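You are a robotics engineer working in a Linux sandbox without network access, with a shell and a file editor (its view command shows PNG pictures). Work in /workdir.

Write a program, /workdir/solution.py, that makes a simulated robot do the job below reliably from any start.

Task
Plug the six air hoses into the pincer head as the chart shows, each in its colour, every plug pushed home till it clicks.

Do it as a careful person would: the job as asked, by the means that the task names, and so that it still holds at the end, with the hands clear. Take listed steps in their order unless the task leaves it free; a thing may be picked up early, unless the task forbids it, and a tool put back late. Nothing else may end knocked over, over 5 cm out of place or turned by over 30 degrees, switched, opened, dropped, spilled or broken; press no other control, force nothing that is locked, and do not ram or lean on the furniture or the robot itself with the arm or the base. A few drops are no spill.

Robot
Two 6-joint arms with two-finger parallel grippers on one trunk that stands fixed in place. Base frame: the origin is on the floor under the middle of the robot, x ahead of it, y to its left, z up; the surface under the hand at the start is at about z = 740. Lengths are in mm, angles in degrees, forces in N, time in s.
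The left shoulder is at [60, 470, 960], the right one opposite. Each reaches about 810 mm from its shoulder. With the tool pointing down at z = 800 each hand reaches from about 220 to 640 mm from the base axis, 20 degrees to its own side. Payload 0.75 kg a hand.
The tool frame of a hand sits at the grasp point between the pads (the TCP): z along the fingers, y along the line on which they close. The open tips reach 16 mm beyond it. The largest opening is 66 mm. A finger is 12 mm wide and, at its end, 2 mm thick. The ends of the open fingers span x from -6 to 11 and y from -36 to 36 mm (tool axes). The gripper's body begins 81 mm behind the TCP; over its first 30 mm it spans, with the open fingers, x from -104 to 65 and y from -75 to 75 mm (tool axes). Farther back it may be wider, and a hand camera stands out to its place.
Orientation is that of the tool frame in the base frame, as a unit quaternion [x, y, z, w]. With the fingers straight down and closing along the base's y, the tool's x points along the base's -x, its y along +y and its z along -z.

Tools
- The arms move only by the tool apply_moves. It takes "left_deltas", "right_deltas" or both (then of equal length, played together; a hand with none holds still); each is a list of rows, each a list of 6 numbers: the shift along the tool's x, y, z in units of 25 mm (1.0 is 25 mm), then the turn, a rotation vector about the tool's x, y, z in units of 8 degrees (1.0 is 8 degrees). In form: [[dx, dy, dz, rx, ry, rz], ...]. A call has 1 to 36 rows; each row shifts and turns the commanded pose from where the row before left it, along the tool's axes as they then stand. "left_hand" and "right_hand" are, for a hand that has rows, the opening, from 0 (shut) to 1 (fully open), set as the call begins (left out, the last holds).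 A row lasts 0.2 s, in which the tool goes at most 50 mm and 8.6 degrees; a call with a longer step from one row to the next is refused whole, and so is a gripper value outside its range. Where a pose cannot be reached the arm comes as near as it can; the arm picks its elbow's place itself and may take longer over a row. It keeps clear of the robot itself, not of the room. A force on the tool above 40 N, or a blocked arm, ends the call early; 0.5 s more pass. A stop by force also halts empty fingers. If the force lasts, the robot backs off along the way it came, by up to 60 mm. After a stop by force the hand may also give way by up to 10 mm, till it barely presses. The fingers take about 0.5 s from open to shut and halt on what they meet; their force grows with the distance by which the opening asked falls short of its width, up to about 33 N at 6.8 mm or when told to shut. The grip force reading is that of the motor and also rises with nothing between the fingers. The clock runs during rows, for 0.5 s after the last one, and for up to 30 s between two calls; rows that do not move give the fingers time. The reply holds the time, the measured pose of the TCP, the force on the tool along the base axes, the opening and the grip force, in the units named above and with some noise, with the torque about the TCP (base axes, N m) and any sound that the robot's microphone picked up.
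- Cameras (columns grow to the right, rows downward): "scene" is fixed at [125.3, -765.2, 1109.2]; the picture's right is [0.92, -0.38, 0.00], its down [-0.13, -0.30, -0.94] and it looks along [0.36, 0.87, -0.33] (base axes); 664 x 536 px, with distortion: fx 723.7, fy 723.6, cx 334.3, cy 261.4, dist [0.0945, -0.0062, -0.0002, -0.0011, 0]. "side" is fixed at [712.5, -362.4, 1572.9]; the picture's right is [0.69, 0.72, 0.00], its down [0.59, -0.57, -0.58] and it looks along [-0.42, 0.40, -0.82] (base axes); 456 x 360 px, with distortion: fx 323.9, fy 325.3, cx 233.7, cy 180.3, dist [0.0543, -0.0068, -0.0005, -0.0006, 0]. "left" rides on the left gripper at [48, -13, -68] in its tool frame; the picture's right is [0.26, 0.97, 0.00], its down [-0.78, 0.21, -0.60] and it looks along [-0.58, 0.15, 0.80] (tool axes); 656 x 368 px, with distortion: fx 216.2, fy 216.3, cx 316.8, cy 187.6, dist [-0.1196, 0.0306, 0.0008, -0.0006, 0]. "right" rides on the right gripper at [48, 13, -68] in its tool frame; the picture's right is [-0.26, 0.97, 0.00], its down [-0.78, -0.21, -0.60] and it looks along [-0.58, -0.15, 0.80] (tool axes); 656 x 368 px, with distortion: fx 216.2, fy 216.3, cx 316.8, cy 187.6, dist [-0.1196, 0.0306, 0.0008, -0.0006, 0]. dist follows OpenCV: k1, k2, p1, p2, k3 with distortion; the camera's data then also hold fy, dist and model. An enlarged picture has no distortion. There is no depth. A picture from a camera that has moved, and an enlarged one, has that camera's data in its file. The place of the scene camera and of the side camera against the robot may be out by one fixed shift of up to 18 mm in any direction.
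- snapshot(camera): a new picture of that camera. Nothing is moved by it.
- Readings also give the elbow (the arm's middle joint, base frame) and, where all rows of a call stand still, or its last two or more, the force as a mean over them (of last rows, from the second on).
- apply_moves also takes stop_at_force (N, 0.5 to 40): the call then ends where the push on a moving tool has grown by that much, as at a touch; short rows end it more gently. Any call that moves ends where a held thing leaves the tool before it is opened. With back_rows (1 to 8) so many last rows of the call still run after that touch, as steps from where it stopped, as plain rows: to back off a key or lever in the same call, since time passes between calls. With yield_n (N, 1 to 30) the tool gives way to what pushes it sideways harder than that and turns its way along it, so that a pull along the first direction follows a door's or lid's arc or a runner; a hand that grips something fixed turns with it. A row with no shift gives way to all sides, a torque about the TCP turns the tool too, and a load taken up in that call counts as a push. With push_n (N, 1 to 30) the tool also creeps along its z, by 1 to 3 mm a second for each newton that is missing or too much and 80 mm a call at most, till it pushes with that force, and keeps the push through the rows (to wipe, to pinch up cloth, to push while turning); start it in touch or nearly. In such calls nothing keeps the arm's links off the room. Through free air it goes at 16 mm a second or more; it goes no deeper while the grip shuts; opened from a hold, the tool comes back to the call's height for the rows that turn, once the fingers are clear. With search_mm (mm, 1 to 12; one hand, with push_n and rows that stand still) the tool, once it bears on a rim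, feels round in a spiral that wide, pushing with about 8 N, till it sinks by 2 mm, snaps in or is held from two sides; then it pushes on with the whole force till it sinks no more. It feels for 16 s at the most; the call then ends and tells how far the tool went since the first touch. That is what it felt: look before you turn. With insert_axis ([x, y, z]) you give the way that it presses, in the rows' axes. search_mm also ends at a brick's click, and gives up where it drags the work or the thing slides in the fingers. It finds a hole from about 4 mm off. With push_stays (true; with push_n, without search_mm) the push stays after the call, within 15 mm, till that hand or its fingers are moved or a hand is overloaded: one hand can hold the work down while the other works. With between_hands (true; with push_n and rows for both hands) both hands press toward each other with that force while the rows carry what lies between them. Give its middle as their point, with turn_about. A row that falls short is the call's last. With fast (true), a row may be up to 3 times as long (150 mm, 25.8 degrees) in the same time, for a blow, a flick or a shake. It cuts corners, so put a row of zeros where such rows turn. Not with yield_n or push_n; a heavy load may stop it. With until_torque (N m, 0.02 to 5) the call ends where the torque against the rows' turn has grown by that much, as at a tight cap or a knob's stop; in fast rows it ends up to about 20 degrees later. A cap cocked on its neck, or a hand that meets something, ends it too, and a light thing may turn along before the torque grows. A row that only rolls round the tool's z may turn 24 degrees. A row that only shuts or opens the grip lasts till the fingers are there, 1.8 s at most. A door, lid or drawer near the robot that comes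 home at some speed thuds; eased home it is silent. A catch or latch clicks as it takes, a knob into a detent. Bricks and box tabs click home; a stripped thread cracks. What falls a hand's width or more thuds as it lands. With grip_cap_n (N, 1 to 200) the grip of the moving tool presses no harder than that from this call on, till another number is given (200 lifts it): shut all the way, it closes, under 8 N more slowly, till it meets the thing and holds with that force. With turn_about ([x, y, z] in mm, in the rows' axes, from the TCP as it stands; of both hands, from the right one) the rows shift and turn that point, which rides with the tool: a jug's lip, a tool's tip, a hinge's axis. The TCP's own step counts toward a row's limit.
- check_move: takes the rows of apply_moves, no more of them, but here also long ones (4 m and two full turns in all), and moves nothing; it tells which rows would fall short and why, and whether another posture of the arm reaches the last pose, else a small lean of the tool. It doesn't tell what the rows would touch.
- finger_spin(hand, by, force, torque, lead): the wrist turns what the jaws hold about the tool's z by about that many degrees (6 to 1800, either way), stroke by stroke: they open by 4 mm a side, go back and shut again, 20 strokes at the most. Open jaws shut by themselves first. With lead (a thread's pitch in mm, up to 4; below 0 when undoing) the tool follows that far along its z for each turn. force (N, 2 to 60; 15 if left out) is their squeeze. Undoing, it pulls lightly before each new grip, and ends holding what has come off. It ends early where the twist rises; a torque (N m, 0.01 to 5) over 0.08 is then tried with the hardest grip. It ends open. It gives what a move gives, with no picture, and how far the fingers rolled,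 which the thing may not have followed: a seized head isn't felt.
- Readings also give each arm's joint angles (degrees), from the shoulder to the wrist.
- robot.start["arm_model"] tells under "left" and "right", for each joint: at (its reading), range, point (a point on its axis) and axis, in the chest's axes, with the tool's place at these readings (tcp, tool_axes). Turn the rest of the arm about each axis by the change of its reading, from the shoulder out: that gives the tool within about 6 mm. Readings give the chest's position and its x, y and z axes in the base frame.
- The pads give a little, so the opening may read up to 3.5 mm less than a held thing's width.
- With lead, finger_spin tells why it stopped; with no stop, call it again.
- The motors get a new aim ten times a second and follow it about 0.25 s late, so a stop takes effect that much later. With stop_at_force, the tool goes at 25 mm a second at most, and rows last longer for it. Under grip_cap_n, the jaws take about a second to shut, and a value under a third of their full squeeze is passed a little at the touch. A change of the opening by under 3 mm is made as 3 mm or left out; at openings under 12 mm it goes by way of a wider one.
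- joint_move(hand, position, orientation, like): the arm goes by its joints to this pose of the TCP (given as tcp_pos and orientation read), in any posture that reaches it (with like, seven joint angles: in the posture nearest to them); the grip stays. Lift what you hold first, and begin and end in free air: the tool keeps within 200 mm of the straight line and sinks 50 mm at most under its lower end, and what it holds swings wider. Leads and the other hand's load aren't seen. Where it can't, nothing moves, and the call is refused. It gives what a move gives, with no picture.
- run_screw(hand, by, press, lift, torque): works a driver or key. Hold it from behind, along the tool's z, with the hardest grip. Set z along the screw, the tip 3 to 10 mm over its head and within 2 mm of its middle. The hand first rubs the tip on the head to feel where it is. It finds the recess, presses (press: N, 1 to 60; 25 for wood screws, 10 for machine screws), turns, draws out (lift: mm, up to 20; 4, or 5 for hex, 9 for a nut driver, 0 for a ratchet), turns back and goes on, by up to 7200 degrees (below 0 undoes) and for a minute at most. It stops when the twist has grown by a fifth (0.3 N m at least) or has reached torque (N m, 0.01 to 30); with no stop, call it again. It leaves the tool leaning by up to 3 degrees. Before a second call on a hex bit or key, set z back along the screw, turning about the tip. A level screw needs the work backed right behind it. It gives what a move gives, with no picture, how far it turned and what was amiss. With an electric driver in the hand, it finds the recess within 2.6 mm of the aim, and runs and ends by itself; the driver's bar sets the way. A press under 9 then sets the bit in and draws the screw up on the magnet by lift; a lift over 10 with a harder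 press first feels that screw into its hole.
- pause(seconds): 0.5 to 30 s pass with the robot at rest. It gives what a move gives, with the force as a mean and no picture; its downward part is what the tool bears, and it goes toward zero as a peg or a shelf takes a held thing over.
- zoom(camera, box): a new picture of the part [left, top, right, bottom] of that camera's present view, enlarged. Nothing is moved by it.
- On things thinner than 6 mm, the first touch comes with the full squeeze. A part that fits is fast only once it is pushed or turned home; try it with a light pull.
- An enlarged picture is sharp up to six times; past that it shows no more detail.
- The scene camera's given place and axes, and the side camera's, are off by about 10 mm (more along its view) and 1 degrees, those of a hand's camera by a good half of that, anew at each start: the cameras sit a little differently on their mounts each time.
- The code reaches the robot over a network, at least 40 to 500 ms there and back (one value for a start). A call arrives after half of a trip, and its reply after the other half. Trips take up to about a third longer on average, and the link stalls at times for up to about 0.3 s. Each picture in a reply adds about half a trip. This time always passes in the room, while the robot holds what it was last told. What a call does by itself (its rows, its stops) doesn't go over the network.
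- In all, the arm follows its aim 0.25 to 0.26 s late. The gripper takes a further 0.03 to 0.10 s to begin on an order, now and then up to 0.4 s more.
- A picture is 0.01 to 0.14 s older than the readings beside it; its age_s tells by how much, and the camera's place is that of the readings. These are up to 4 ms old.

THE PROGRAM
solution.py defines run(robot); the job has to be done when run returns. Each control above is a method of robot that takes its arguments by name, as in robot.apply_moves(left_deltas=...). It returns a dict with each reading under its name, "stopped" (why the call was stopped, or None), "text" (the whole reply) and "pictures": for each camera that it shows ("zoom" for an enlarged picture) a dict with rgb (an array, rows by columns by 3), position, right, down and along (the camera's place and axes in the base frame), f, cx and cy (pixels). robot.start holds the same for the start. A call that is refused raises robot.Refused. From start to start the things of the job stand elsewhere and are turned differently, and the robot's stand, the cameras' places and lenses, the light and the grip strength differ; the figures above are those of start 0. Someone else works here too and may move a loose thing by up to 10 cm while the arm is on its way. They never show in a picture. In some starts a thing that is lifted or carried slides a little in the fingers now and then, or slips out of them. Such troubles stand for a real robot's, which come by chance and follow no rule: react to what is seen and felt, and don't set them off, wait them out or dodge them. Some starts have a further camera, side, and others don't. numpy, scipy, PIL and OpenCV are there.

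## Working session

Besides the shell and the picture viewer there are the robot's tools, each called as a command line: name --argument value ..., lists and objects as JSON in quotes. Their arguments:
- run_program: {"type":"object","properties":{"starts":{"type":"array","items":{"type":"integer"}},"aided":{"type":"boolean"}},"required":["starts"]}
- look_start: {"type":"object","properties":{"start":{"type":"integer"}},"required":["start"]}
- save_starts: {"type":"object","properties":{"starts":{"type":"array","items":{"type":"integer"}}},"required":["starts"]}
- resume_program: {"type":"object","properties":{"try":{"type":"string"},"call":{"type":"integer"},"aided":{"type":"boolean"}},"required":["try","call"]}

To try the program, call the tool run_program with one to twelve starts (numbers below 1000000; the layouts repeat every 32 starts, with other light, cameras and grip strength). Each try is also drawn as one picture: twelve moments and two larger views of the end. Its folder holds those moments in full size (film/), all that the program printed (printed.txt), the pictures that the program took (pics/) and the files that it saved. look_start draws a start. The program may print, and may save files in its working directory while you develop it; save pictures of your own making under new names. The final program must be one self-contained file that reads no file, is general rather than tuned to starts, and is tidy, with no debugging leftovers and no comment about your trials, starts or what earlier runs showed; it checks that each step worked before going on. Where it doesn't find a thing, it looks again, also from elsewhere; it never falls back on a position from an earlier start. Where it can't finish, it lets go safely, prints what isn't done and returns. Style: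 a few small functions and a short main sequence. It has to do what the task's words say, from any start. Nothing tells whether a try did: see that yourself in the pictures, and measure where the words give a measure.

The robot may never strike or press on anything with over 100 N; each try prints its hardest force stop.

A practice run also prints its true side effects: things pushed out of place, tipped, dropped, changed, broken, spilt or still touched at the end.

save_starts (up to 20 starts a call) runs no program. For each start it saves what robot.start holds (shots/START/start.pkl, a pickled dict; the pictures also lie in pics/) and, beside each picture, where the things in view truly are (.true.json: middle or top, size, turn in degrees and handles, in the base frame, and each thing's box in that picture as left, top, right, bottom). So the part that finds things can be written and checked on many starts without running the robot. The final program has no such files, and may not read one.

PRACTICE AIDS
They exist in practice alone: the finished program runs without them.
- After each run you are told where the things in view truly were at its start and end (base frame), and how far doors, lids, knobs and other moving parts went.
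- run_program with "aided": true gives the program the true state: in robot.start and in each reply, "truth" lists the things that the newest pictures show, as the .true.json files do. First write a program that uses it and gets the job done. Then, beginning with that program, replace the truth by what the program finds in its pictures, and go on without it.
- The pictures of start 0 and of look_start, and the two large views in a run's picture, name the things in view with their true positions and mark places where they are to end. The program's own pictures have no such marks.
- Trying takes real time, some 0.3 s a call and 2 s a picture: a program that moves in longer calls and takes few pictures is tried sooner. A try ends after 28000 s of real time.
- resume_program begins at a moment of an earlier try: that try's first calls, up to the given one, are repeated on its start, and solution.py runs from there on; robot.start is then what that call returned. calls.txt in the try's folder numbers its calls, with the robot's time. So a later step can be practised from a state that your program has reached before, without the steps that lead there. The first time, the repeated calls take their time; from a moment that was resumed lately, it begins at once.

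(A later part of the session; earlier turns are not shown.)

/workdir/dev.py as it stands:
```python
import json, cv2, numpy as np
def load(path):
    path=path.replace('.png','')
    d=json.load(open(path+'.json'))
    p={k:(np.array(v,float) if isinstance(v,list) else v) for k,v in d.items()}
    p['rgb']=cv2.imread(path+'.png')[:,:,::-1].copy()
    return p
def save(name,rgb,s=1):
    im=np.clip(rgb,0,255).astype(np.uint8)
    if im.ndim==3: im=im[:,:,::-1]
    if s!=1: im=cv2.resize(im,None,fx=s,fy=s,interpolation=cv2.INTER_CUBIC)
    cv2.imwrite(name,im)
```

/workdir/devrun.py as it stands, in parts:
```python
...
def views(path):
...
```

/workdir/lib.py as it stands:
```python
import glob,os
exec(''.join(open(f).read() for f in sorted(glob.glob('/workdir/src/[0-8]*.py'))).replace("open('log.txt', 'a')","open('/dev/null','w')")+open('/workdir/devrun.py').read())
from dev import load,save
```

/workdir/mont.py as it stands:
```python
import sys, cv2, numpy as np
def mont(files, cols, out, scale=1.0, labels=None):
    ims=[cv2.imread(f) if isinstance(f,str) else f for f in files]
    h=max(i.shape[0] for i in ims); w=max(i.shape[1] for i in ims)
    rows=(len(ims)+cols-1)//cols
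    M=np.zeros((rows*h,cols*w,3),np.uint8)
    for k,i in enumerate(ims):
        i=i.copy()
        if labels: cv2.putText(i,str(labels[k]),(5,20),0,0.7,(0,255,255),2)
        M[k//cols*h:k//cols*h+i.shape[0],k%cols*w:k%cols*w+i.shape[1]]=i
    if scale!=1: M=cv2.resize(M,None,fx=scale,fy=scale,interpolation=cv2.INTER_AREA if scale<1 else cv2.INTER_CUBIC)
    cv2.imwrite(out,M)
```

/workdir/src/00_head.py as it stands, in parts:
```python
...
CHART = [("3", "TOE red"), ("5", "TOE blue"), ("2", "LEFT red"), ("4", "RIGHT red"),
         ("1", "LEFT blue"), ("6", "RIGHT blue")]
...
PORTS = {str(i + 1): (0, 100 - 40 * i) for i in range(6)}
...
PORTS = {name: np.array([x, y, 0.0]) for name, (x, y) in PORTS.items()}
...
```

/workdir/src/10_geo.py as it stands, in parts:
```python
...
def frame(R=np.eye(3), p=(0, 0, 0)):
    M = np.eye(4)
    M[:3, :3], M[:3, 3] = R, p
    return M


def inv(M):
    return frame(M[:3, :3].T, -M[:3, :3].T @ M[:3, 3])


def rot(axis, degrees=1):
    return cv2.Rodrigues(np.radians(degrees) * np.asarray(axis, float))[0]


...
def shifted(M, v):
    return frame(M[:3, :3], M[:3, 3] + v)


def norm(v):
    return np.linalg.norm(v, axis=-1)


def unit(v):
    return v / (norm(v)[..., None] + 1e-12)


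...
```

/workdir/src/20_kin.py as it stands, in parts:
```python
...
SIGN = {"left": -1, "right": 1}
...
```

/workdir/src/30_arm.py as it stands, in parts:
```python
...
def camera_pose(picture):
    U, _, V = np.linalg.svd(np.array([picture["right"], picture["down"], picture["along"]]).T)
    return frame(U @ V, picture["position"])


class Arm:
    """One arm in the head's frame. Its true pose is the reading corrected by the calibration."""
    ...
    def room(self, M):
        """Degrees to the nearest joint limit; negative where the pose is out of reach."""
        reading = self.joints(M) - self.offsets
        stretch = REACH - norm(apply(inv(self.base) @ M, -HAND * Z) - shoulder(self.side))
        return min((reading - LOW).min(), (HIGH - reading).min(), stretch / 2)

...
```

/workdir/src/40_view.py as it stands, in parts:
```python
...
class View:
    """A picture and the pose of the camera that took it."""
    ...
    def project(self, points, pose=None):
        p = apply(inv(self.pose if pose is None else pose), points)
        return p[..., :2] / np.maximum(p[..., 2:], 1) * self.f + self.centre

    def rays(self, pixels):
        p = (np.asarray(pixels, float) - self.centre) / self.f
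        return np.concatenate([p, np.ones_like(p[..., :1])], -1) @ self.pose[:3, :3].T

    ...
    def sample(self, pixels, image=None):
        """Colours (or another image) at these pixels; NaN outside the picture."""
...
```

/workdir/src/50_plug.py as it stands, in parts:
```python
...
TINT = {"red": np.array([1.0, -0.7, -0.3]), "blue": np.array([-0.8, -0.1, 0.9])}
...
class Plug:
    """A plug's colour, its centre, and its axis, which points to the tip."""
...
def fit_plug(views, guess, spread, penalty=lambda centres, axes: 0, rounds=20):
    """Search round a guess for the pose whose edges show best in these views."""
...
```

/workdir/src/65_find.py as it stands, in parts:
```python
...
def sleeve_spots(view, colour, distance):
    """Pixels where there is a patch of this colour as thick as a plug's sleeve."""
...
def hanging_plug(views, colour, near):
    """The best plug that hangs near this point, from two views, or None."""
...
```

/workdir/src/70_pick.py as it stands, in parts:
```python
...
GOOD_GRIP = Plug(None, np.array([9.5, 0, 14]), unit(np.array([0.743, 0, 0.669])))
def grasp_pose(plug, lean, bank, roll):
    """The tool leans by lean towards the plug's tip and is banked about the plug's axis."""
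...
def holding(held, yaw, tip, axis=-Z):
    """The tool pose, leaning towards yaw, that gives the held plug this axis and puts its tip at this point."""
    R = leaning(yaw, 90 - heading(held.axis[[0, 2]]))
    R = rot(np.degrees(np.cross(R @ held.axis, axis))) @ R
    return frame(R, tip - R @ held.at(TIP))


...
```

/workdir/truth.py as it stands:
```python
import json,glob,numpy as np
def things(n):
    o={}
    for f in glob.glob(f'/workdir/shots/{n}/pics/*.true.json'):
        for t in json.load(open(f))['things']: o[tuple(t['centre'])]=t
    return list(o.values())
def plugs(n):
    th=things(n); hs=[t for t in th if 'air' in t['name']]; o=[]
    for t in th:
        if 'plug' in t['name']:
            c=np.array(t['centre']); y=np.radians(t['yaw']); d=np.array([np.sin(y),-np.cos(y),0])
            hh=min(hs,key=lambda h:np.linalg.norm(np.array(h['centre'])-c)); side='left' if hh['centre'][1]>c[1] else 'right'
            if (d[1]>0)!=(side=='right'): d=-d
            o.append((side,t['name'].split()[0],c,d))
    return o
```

```bash
cd /workdir; grep -v '^   [lr] \|press' $(ls -d runs/* | tail -1)/log.txt | cut -c1-200
```

```text
HOSE ('3', 'TOE red')
options (0, (42, 0, 180), red[ 81.7 257.3 -36.2]h-98p0s0.40) (16, (42, 16, 180), red[171.5 197.9 -36.2]h-125p-0s0.53)
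near red[ 81.7 257.3 -36.2]h-98p0s0.40 red[ 81.7 257.6 -36. ]h-98p1s0.53 red[ 81.4 257.4 -35.4]h-99p6s0.45
shut [ 6.7  2.2 16.7] [7.4 0.  6.7]
hanging [  7.9  53.5 170. ] [red[  5.4  62.3 178.2]h-127p-86s0.60, red[ 42.5  -9.7 153. ]h-28p-49s0.15, red[-11.  -12.3 203.4]h-120p-76s0.15, red[-27.3 -13.9 166.2]h84p-43s0.15, red[-33.5  28.6 133.4]
shut [12.3 -0.  13.4] [7.5 0.1 6.6]
plans [[(5, np.int64(-100), 'left', '3'), (4, np.int64(90), 'right', 'TOE red')]]
held [ 7.5  0.  16.6] tip [22.8 -0.2 31. ] ang 43.3 -0.5 [0.54, 0.54, 0.54]
above 3 [-0.9  0.1  2.7]
started [-0.2 -0.5 -7.4]
SNAP 3 True
held [13.7 -0.5 11.6] tip [29.2 -0.7 25.9] ang 42.7 -0.6 [0.46, 0.46, 0.46]
above TOE red [-0.   0.1  1.8]
started [ 0.  -1.  -7.1]
SNAP TOE red True
HOSE ('5', 'TOE blue')
options (0, (42, 0, 180), blue[ 188.2 -203.5  -36.2]h103p1s0.59) (0, (42, 0, 180), blue[  88.3 -261.   -36.2]h92p0s0.52) (inf, None, blue[ 188.3 -222.   -36.2]h115p19s0.33)
route right 12 lift 97.0 0.0 97.0
near blue[ 188.2 -203.5  -36.2]h103p1s0.59 blue[ 188.  -204.   -35.8]h103p1s0.57 blue[ 187.9 -203.8  -35.6]h103p4s0.57
shut [ 8.2 -1.4 16.8] [7.4 0.1 6.7]
route right 22 lift 89.0 89.0 0.0
hanging [ 14.2  50.9 170. ] [blue[  5.7  50.1 177.5]h99p-85s0.53, blue[ 65.  102.1 140. ]h110p-77s0.20, blue[ 23.1  73.7 113.2]h-24p-83s0.11, blue[  8.4  63.3 129.9]h-78p-31s0.24, blue[34.3 56.7 97. ]
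shut [11.5 -0.8 13.4] [ 7.4 -0.1  6.7]
plans [[(32, np.int64(-90), 'left', 'TOE blue'), (14, np.int64(90), 'right', '5')]]
held [11.   0.7 13.4] tip [26.2  0.4 27.9] ang 43.7 -0.9 [0.45, 0.45, 0.45]
above TOE blue [-0.1  0.3  3.2]
started [ 0.8 -0.9 -8. ]
SNAP TOE blue True
held [ 8.6  0.1 17.2] tip [24.3  0.2 31.2] ang 41.5 0.4 [0.44, 0.44, 0.45]
above 5 [0.2 0.4 2.7]
started [-0.5  0.4 -7.5]
SNAP 5 True
HOSE ('2', 'LEFT red')
options (0, (42, 0, 180), red[ -41.  -187.6  -36.2]h77p4s0.52)
near red[ -41.  -187.6  -36.2]h77p4s0.52 red[ -40.4 -188.9  -36. ]h78p0s0.55 red[ -40.4 -188.9  -34.6]h78p4s0.51
shut [ 7.6 -0.8 17.2] [7.4 0.  6.7]
hanging [ 14.2  50.9 170. ] [red[  9.6 131.3 178.2]h-79p-85s0.15, red[ 29.1 114.1 165.7]h-104p-71s0.19, red[ 15.9  92.3 141.9]h101p-70s0.23, red[ 56.8  57.4 113.2]h-167p-69s0.22, red[  3.7  93.6 153.9
```

```bash
cd /workdir; python3 - <<'E'
import glob,cv2
from mont import mont
f=[x for x in sorted(glob.glob('runs/029*/pics/*.png')) if '/000_' not in x]
print(len(f))
mont([f[i] for i in (4,9,10,15,20,21,24,25)],4,'v/a.png',.7,[f[i][-14:] for i in (4,9,10,15,20,21,24,25)])
E
```

```text
26
```

View /workdir/v/a.png

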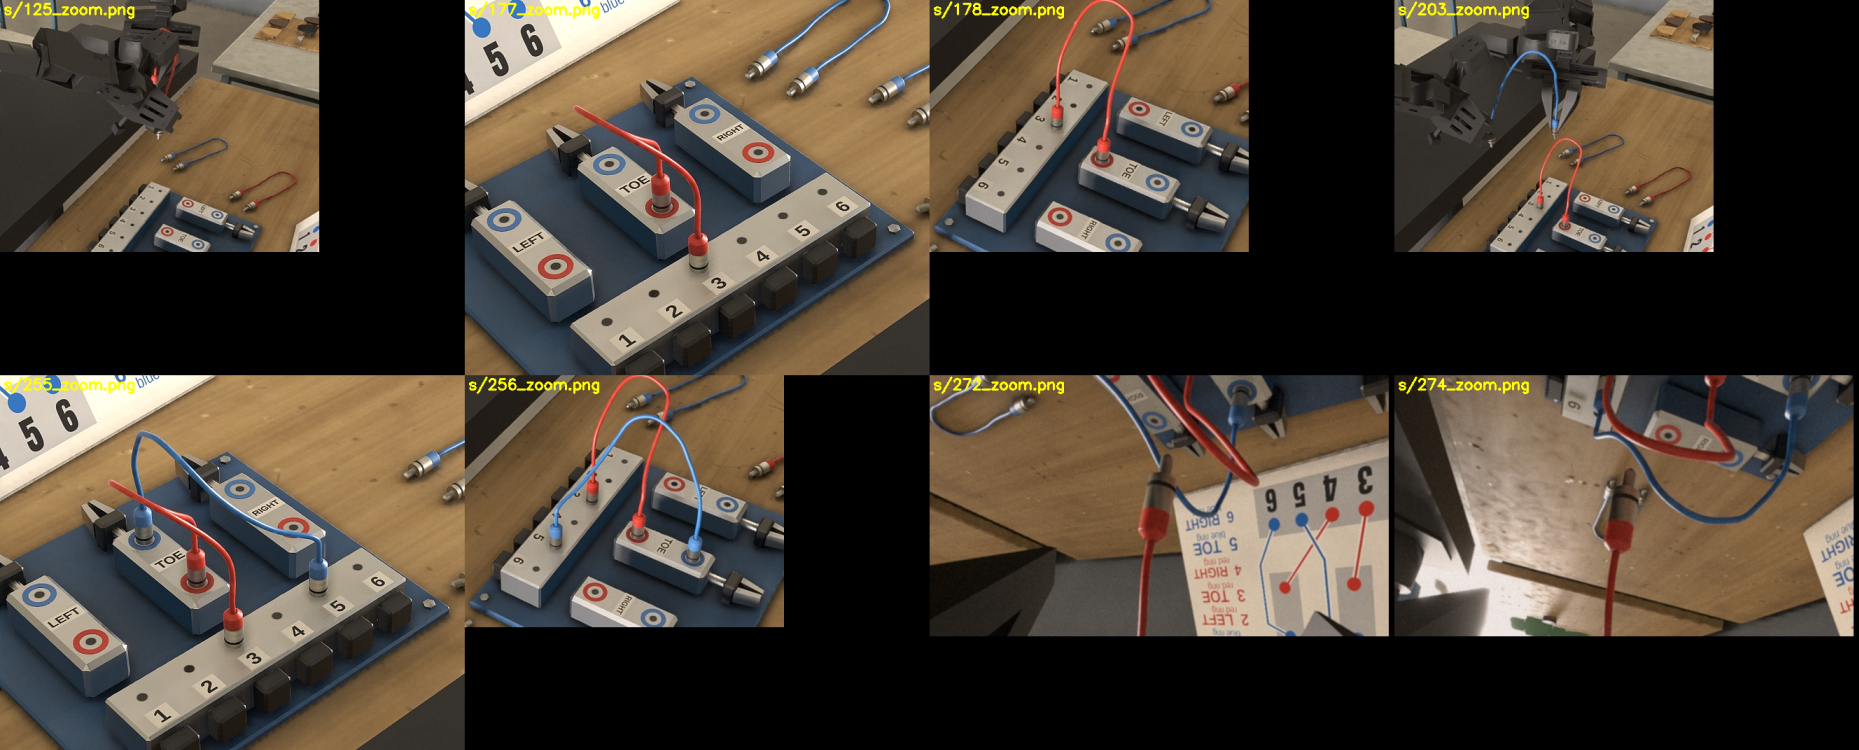

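```bash
cd /workdir; cat > t.py <<'E'
from lib import *
from mont import mont
V=[v for v in views('029') if v[0]=='hang'][-2:]
near=V[0][2][0]; ims=[]
for t,v,e in V:
    S=sleeve_spots(v,'red',norm(v.eye-near)); print(S.tolist())
    im=v.rgb.copy()
    for k,u in enumerate(S): cv2.putText(im,str(k),tuple(u),0,.5,(0,255,0),1,16)
    ims.append(im[:,:,::-1].copy())
mont(ims,2,'v/a.png')
import builtins
log=print
globals()['log']=print
import lib; lib.log=print
print(hanging_plug([v for t,v,e in V],'red',near))
E
python3 t.py; grep -A12 "HOSE ('2'" runs/029*/log.txt | tail -3 | cut -c1-150; tail -8 runs/029*/log.txt | cut -c1-150
```

```text
[[624, 190], [606, 298], [575, 199], [444, 134], [408, 106], [317, 223], [68, 51], [356, 118], [367, 63], [507, 303], [471, 372], [655, 68], [91, 241], [460, 241]]
[[459, 0], [377, 100], [311, 217], [524, 159], [478, 114], [368, 175], [332, 123], [318, 72], [646, 372], [625, 308], [624, 274], [647, 329], [640, 0], [538, 0]]
hanging [ 14.2  50.9 170. ] [red[ 11.2 132.4 176.5]h-41p-58s0.16, red[ 34.  113.2 163.5]h-124p-59s0.20, red[ 15.8  92.4 142.1]h101p-71s0.24, red[ 57.2  57.  112.8]h-167p-69s0.22, red[  3.7  93.6 153.9]h74p-82s0.16, red[ -2.5  98.  155.4]h98p-78s0.16, red[ 23.3  68.1 126.2]h154p-83s0.17, red[ -2.4  72.4 136.7]h-113p-54s0.22, red[  6.6  56.2 133.8]h131p-75s0.21, red[31.6 30.2 99.6]h-113p-64s0.23, red[  2.9  66.9 130.5]h-111p-50s0.23, red[  0.1 119.8 194.9]h-131p-70s0.22, red[  3.8 102.8 183.2]h-169p-79s0.18, red[ 11.4  96.4 171.4]h-66p-85s0.17]
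None
   r 588.3 p [ -41.1 -205.1   28.2] e [ 2.1  0.7 -3.4] F [ 3.5  1.6 -4.2] q [ 23  13 147 100  34  30] w 12.4 
   r 594.0 p [  12.5 -183.6  497.4] e [-4.7  0.5 -3.1] F [-4.4  0.1 -4.2] q [ 10 -14  95  77  79 102] w 12.4 
   r 597.8 p [ 21.4  75.4 498. ] e [ 4.2 -0.4 -2.5] F [-5.  -6.3 -5.3] q [ 47  13  62  57  46 124] w 12.4 
   r 586.4 p [ -43.2 -205.8  -28.3] e [-0.4  0.7  0.1] F [-2.5 -1.4  3.7] q [ 23  27 146 118  38   8] w 12.4 
shut [ 7.6 -0.8 17.2] [7.4 0.  6.7]
   r 588.3 p [ -41.1 -205.1   28.2] e [ 2.1  0.7 -3.4] F [ 3.5  1.6 -4.2] q [ 23  13 147 100  34  30] w 12.4 
   r 594.0 p [  12.5 -183.6  497.4] e [-4.7  0.5 -3.1] F [-4.4  0.1 -4.2] q [ 10 -14  95  77  79 102] w 12.4 
   r 597.8 p [ 21.4  75.4 498. ] e [ 4.2 -0.4 -2.5] F [-5.  -6.3 -5.3] q [ 47  13  62  57  46 124] w 12.4 
   l 603.2 p [-47.2 120.1 238.9] e [ 3.7  6.8 -7.6] F [-1.3  5.1 -0.8] q [ 67  -2 113 -36  30  47] w 65.9 
   l 621.3 p [  3.4 132.6 253.6] e [-1.  -8.   7.1] F [ 0.  -0.7  2.6] q [ 41   3 104  49  44 -72] w 65.9 
hanging [ 14.2  50.9 170. ] [red[  9.6 131.3 178.2]h-79p-85s0.15, red[ 29.1 114.1 165.7]h-104p-71s0.19, red[ 15.9  92.3 141.9]h101p-70s0.23, red[ 56.8
```

View /workdir/v/a.png

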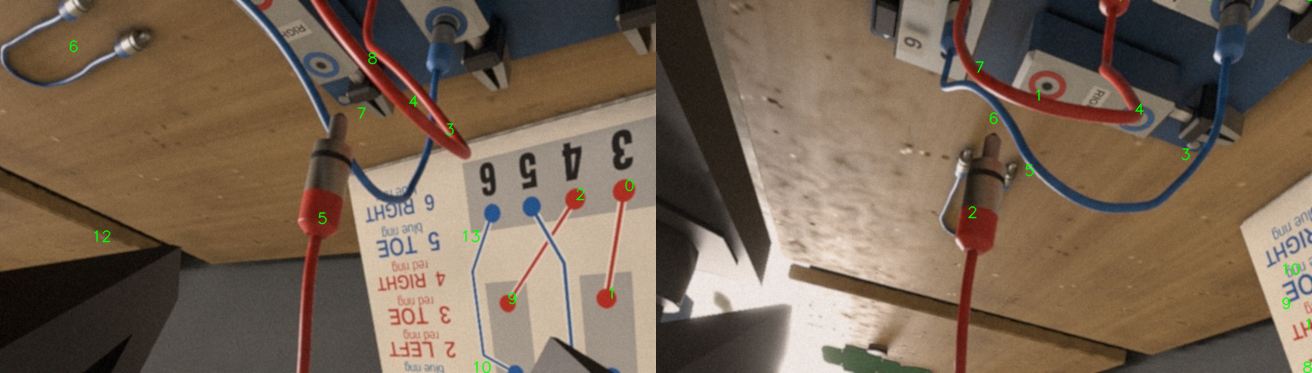

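```bash
cd /workdir; cat > t.py <<'E'
from lib import *
for run,col,i in (('029','red',0),('029','blue',2),('029','red',4),('028','red',0),('028','blue',2)):
  V=[v for v in views(run) if v[0]=='hang'][i:i+2]
  near=V[0][2][0]; vs=[v for t,v,e in V]
  F=[]
  for v in vs:
    d=norm(v.eye-near); S=sleeve_spots(v,col,d)
    P=[fit_plug([v],Plug(col,v.eye+d*unit(v.rays(u))-13.5*Z,-Z),(6,.1)) for u in S if norm(u-[320,200])<90]
    F.append(max(P,key=lambda p:p.score))
  a,b=[unit(f.centre-v.eye) for f,v in zip(F,vs)]
  al=np.linalg.lstsq(np.c_[a,-b],vs[1].eye-vs[0].eye,rcond=None)[0]
  print(F,vs[0].eye+al[0]*a,vs[1].eye+al[1]*b)
E
python3 t.py
```

```text
[red[  5.   61.8 178.5]h-131p-86s0.64, red[  5.6  63.6 177. ]h-106p-82s0.59] [  5.4  62.3 178.3] [  5.3  62.  177.7]
[blue[  8.8  47.6 175.4]h107p-81s0.51, blue[  6.6  43.6 173.9]h100p-81s0.60] [  5.7  50.5 177.2] [  5.7  50.5 177.3]
[red[ 19.7  38.2 156.4]h125p-78s0.49, red[ 15.9  37.3 156.5]h104p-81s0.63] [ 15.   42.7 159.5] [ 15.   42.7 159.5]
[red[ 14.3  60.  176.9]h-76p-87s0.61, red[ 16.   63.3 174.4]h-85p-81s0.57] [ 15.6  61.1 176.3] [ 15.5  60.8 175.5]
[blue[  7.9  46.2 175.2]h111p-80s0.50, blue[  4.5  42.1 174.3]h102p-81s0.60] [  3.5  50.6 177.9] [  3.5  50.4 178.2]
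```

```bash
cd /workdir; cat > t.py <<'E'
from lib import *
from truth import *
class R: pass
def heads(n):
    th=things(n); return [(t['name'],t['centre'],t.get('yaw')) for t in th if 'plug' not in t['name'] and 'air' not in t['name']]
print(heads(0))
def mk(side):
    a=Arm.__new__(Arm); a.side,a.sign,a.plugged=side,SIGN[side],[]; a.base=frame(p=(0,0,-783)); a.offsets=np.zeros(6); return a
for n in range(32):
    out=[]
    for side in ('left','right'):
        a=mk(side); P=sorted([p for p in plugs(n) if p[0]==side],key=lambda p:p[2][0])
        row=[]
        for s,col,c,d in P:
            p=Plug(col,c-783*Z,d)
            o=[(abs(b)+abs(l-42),l,b) for l in (42,36,50) for b in (0,-8,8,-16,16,-25,25,-32,32) if min(a.room(grasp_pose(p,l,b,180)),a.room(shifted(grasp_pose(p,l,b,180),30*Z)))>3]
            row.append('%3s'%(min(o)[0] if o else 'X'))
        out.append(' '.join(row).ljust(24))
    print(n,*out,sep=' | ')
E
python3 t.py
```

```text
[]
0 |   0   0   0   0   0   0  |   0   0   0   0         
1 |   0   0   0   0   0   0  |   0   0   0   0         
2 |   0   0   0   0   0   0  |   0   0   0   0         
3 |   0   0   0   0   0   0  |   0   0   0   0         
4 |   0   0   0   0   0      |   0   0   X   0   0     
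5 |   0   0   0   0   0   0  |   0   0   0   0         
6 |   0   0   0   0   0   0  |   0   0   0   0         
7 |   0   0   0   0   0   0  |   0   0   0   0         
8 |   0   0   0   0   8  25  |   0   0   0   0         
9 |   0   0   0   0  22  38  |   0   0   0   0         
10 |   0   0   0   0   0   0  |   0   0   0   0         
11 |   0   0   0   0   0   0  |   0   0   0   0         
12 |   0   0   0   0   0   0  |   0   0   0   0         
13 |   0   0   0   0  14   0  |   0   0   0   0         
14 |   0   0   0   0   0   0  |   0   0   0   0         
15 |   0   0   0   0   0   8  |   0   0   0   0         
16 |   0   0   0   0   0   0  |   0   0   0   0         
17 |   0   0   0   0  16  38  |   0   0   0   0         
18 |   0   0   0   0  31   X  |   0   0   0   0         
19 |   0   0   0   0   8  25  |   0   0   0   0         
20 |   0   0   0   0   0      |   0   0   X   0   0     
21 |   0   0   8   0  38   X  |   0   0   0   0         
22 |   0   0   0   0   6  22  |   0   0   0   0         
23 |   0   0   0   0   0   0  |   0   0   0   0         
24 |   0   0   0   0   0   0  |   0   0   0   0         
25 |   0   0   0   0   0   8  |   0   0   0   0         
26 |   0   0   0   0   0   0  |   0   0   0   0         
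27 |   0   0   0   0   0   0  |   0   0   0   0         
28 |   0   0   0   0  31   X  |   0   0   0   8         
29 |   0   0   0   0   0  16  |   0   0   0   0         
30 |   0   0   0   0   0   0  |   0   0   0   0         
31 |   0   0   0   0   0   0  |   0   0   0   0         
```

```bash
cd /workdir; ls old v | head -80; head -30 m1.py; ls shots/3/pics; python3 -c "
import json;d=json.load(open('shots/3/pics/000_scene.json'));print(d)"
```

```text
old:
cal0.py
exp0.py
kin.py
vis0.py
vis1.py

v:
R.pkl
a.png
b.png
s_015_start18_survey.png
s_015_start6_survey.png
from dev import *
from mont import mont
import glob
out=[]
fs=sorted(glob.glob('runs/004_start0/pics/*zoom.png'))
D={}
for f in fs:
    p=load(f); g=cv2.GaussianBlur(p['rgb'].astype(np.float32).max(2),(0,0),0.7)
    cl=cv2.morphologyEx(g,cv2.MORPH_CLOSE,cv2.getStructuringElement(cv2.MORPH_ELLIPSE,(25,25)))
    m=((g<0.68*cl)&(cl>110)).astype(np.uint8)
    im=p['rgb'].copy(); pts=[]
    for c in cv2.findContours(m,cv2.RETR_LIST,cv2.CHAIN_APPROX_NONE)[0]:
        if len(c)<10: continue
        (x,y),(a,b),t=cv2.fitEllipse(c); A=cv2.contourArea(c)
        if b>30 or a<0.4*b or abs(A/(np.pi*a*b/4)-1)>0.08: continue
        pts.append((x,y,a,b)); cv2.circle(im,(int(x),int(y)),12,(0,255,0),1); cv2.putText(im,str(len(pts)-1),(int(x)+10,int(y)+20),0,.5,(255,255,0),1)
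    D[f]=pts; out.append(im[:,:,::-1])
    R=np.array([p['right'],p['down'],p['along']]).T
    s=''
    for x,y,a,b in pts:
        d=R@[(x-p['cx'])/p['f'],(y-p['cy'])/p['f'],1]; t=(775-p['position'][2])/d[2]; s+=' (%.0f,%.0f|%.1f)'%(*(p['position']+t*d)[:2],b*t/p['f'])
    print(f[-12:],s)
mont(out,3,'v/a.png')
from scipy.optimize import least_squares
from scipy.spatial.transform import Rotation as Rot
# rough model: x forward, y left
M=np.array([[0,90-36*i,0] for i in range(6)]+[[60,85,0],[60,0,0],[60,-85,0],[120,85,0],[120,0,0],[120,-85,0]],float)
rough=np.array([[340,168],[341,125],[343,84],[345,44],[345,5],[347,-31],[411,168],[412,68],[412,-25],[480,168],[478,70],[478,-22]])
obs=[];cams=[];K=[]
for f in fs:
000_left.json
000_left.png
000_left.true.json
000_right.json
000_right.png
000_right.true.json
000_scene.json
000_scene.png
000_scene.true.json
000_side.json
000_side.png
000_side.true.json
{'position': [-175.6, 366.8, 1468.7], 'right': [-0.6568, -0.7541, 0.0], 'down': [-0.5221, 0.4547, -0.7215], 'along': [0.5441, -0.4739, -0.6924], 'f': 608.5, 'cx': 334.3, 'cy': 261.4, 'fy': 608.3, 'dist': [0.0945, -0.0062, -0.0002, -0.0011, 0], 'model': 'radial', 'age_s': 0.097}
```

```bash
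cd /workdir; cat > t.py <<'E'
from lib import *
import pickle
def mk(side,o):
    a=Arm.__new__(Arm); a.side,a.sign,a.plugged=side,SIGN[side],[]; a.base=inv(o); a.offsets=np.zeros(6); return a
def need(a,port):
    for t in (48,54,60,66):
        h=Plug(None,GOOD_GRIP.centre,np.array([np.sin(np.radians(t)),0,np.cos(np.radians(t))]))
        if any(min(a.room(holding(h,y*a.sign,PORTS[port]+z*Z)) for z in (-8,30,115))>2 for y in range(0,121,10)): return t
    return 99
for n in range(32):
    best=None
    for cam in ('scene','side'):
        try: p=load(f'shots/{n}/pics/000_{cam}')
        except Exception: continue
        K=np.array([[p['f'],0,p['cx']],[0,p['fy'],p['cy']],[0,0,1]]); K2=K.copy(); K2[1,1]=p['f']; K2[:2]*=2
        h,w=p['rgb'].shape[:2]
        m=cv2.initUndistortRectifyMap(K,p['dist'],None,K2,(2*w,2*h),cv2.CV_32FC1); im=cv2.remap(p['rgb'],*m,cv2.INTER_CUBIC)
        v=View(dict(rgb=im,f=K2[0,0],cx=K2[0,2],cy=K2[1,2]),None,camera_pose(p))
        # template: bright tops on blue plate
        g=v.smooth; blue=(g@TINT['blue'])/(g.mean(-1)+10); grey=g.min(-1)/np.percentile(g.min(-1),95)
        top=np.array([(x,y,0) for x in (-12,8) for y in range(-110,111,20)]+[(x,y+d,0) for x in (55,80,100,120,143) for y in (-95,0,95) for d in (-13,13)],float)
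        pl=np.array([(x,y,-35) for x in (20,60,100,140,180,205) for y in (-138,-48,48,138)],float)
        G=np.array([(x,y,a) for x in range(260,500,5) for y in range(-160,161,5) for a in range(-15,16,3)],float)
        c,s=np.cos(np.radians(G[:,2:])),np.sin(np.radians(G[:,2:]))
        def S(P,img): 
            W=np.stack([G[:,:1]+c*P[:,0]-s*P[:,1],G[:,1:2]+s*P[:,0]+c*P[:,1],np.broadcast_to(783+P[:,2],(len(G),len(P)))],-1)
            return np.nan_to_num(v.sample(v.project(W),img.astype(np.float32))).mean(1)
        sc=S(top,np.clip(grey,0,.8)-np.clip(abs(blue),0,.5))+S(pl,np.clip(blue,0,.5))
        if best is None or sc.max()>best[0]: best=(sc.max(),G[sc.argmax()])
    x,y,a=best[1]; o=frame(rot(Z,a),(x,y,783)); L,R=mk('left',o),mk('right',o)
    row=[(max(need(L,m),need(R,c)),max(need(R,m),need(L,c))) for m,c in CHART]
    print(n,best[1],'%.2f'%best[0],' '.join('%s:%s/%s'%(m,*[('.' if t==48 else t) for t in r]) for (m,c),r in zip(CHART,row)))
E
python3 t.py
```

```text
0 [325.  60.  -3.] 0.84 3:./. 5:./. 2:./. 4:./. 1:54/. 6:./.
1 [420. 105.   0.] 0.69 3:./. 5:99/. 2:99/. 4:./. 1:99/99 6:./.
2 [ 330. -110.    0.] 0.99 3:./. 5:./. 2:./. 4:./99 1:./. 6:./99
3 [345. -25.  -3.] 0.82 3:./. 5:./. 2:./. 4:./. 1:./. 6:./.
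4 [385.  55.   3.] 0.89 3:./. 5:./. 2:54/. 4:./. 1:99/. 6:./.
5 [460.  45.   0.] 0.59 3:./. 5:54/. 2:99/. 4:./. 1:99/. 6:./54
6 [355. -40.  -3.] 0.82 3:./. 5:./. 2:./. 4:./. 1:./. 6:./54
7 [335.  40.   0.] 0.87 3:./. 5:./. 2:./. 4:./. 1:./. 6:./.
8 [400.   5.   0.] 0.77 3:./. 5:./. 2:./. 4:./. 1:54/. 6:./.
9 [430. -50.   0.] 0.63 3:./. 5:./. 2:./. 4:./99 1:./. 6:./99
10 [355. -35.   3.] 0.93 3:./. 5:./. 2:./. 4:./. 1:./. 6:./.
11 [385. -65.   3.] 0.95 3:./. 5:./. 2:./. 4:./54 1:./. 6:./99
12 [355.  55.   0.] 0.81 3:./. 5:./. 2:./. 4:./. 1:99/. 6:./.
13 [385.   0.   0.] 0.75 3:./. 5:./. 2:./. 4:./. 1:./. 6:./.
14 [395. -20.   0.] 0.76 3:./. 5:./. 2:./. 4:./. 1:./. 6:./54
15 [ 320. -110.   -3.] 0.92 3:./. 5:./. 2:./. 4:./66 1:./. 6:./99
16 [355.  85.   0.] 0.81 3:./. 5:./. 2:54/. 4:./. 1:99/. 6:./.
17 [425. -50.   0.] 0.70 3:./. 5:./. 2:./. 4:./99 1:./. 6:./99
18 [390. -25.  -3.] 0.66 3:./. 5:./. 2:./. 4:./. 1:./. 6:./99
19 [400. -10.   0.] 0.69 3:./. 5:./. 2:./. 4:./. 1:./. 6:./54
20 [340.  35.   0.] 0.84 3:./. 5:./. 2:./. 4:./. 1:./. 6:./.
21 [ 390. -105.    3.] 0.71 3:./. 5:./. 2:./. 4:./99 1:./. 6:99/99
22 [430.  90.   3.] 0.83 3:./. 5:99/. 2:99/. 4:./. 1:99/99 6:./.
23 [360. 105.   0.] 0.69 3:./. 5:./. 2:99/. 4:./. 1:99/54 6:./.
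24 [415. -15.   0.] 0.80 3:./. 5:./. 2:./. 4:./. 1:54/. 6:./99
25 [390. -45.   3.] 0.94 3:./. 5:./. 2:./. 4:./. 1:./. 6:./99
26 [405. -20.   3.] 0.52 3:./. 5:./. 2:./. 4:./. 1:./. 6:./99
27 [390.  -5.   0.] 0.77 3:./. 5:./. 2:./. 4:./. 1:./. 6:./.
28 [445.  95.   3.] 0.89 3:./. 5:99/. 2:99/. 4:./. 1:99/99 6:./.
29 [445.  35.   0.] 0.90 3:./. 5:./. 2:99/. 4:./. 1:99/. 6:./54
30 [395. -60.   0.] 0.81 3:./. 5:./. 2:./. 4:./54 1:./. 6:./99
31 [370.  90.  -3.] 0.83 3:./. 5:./. 2:99/. 4:./. 1:99/. 6:./.
```

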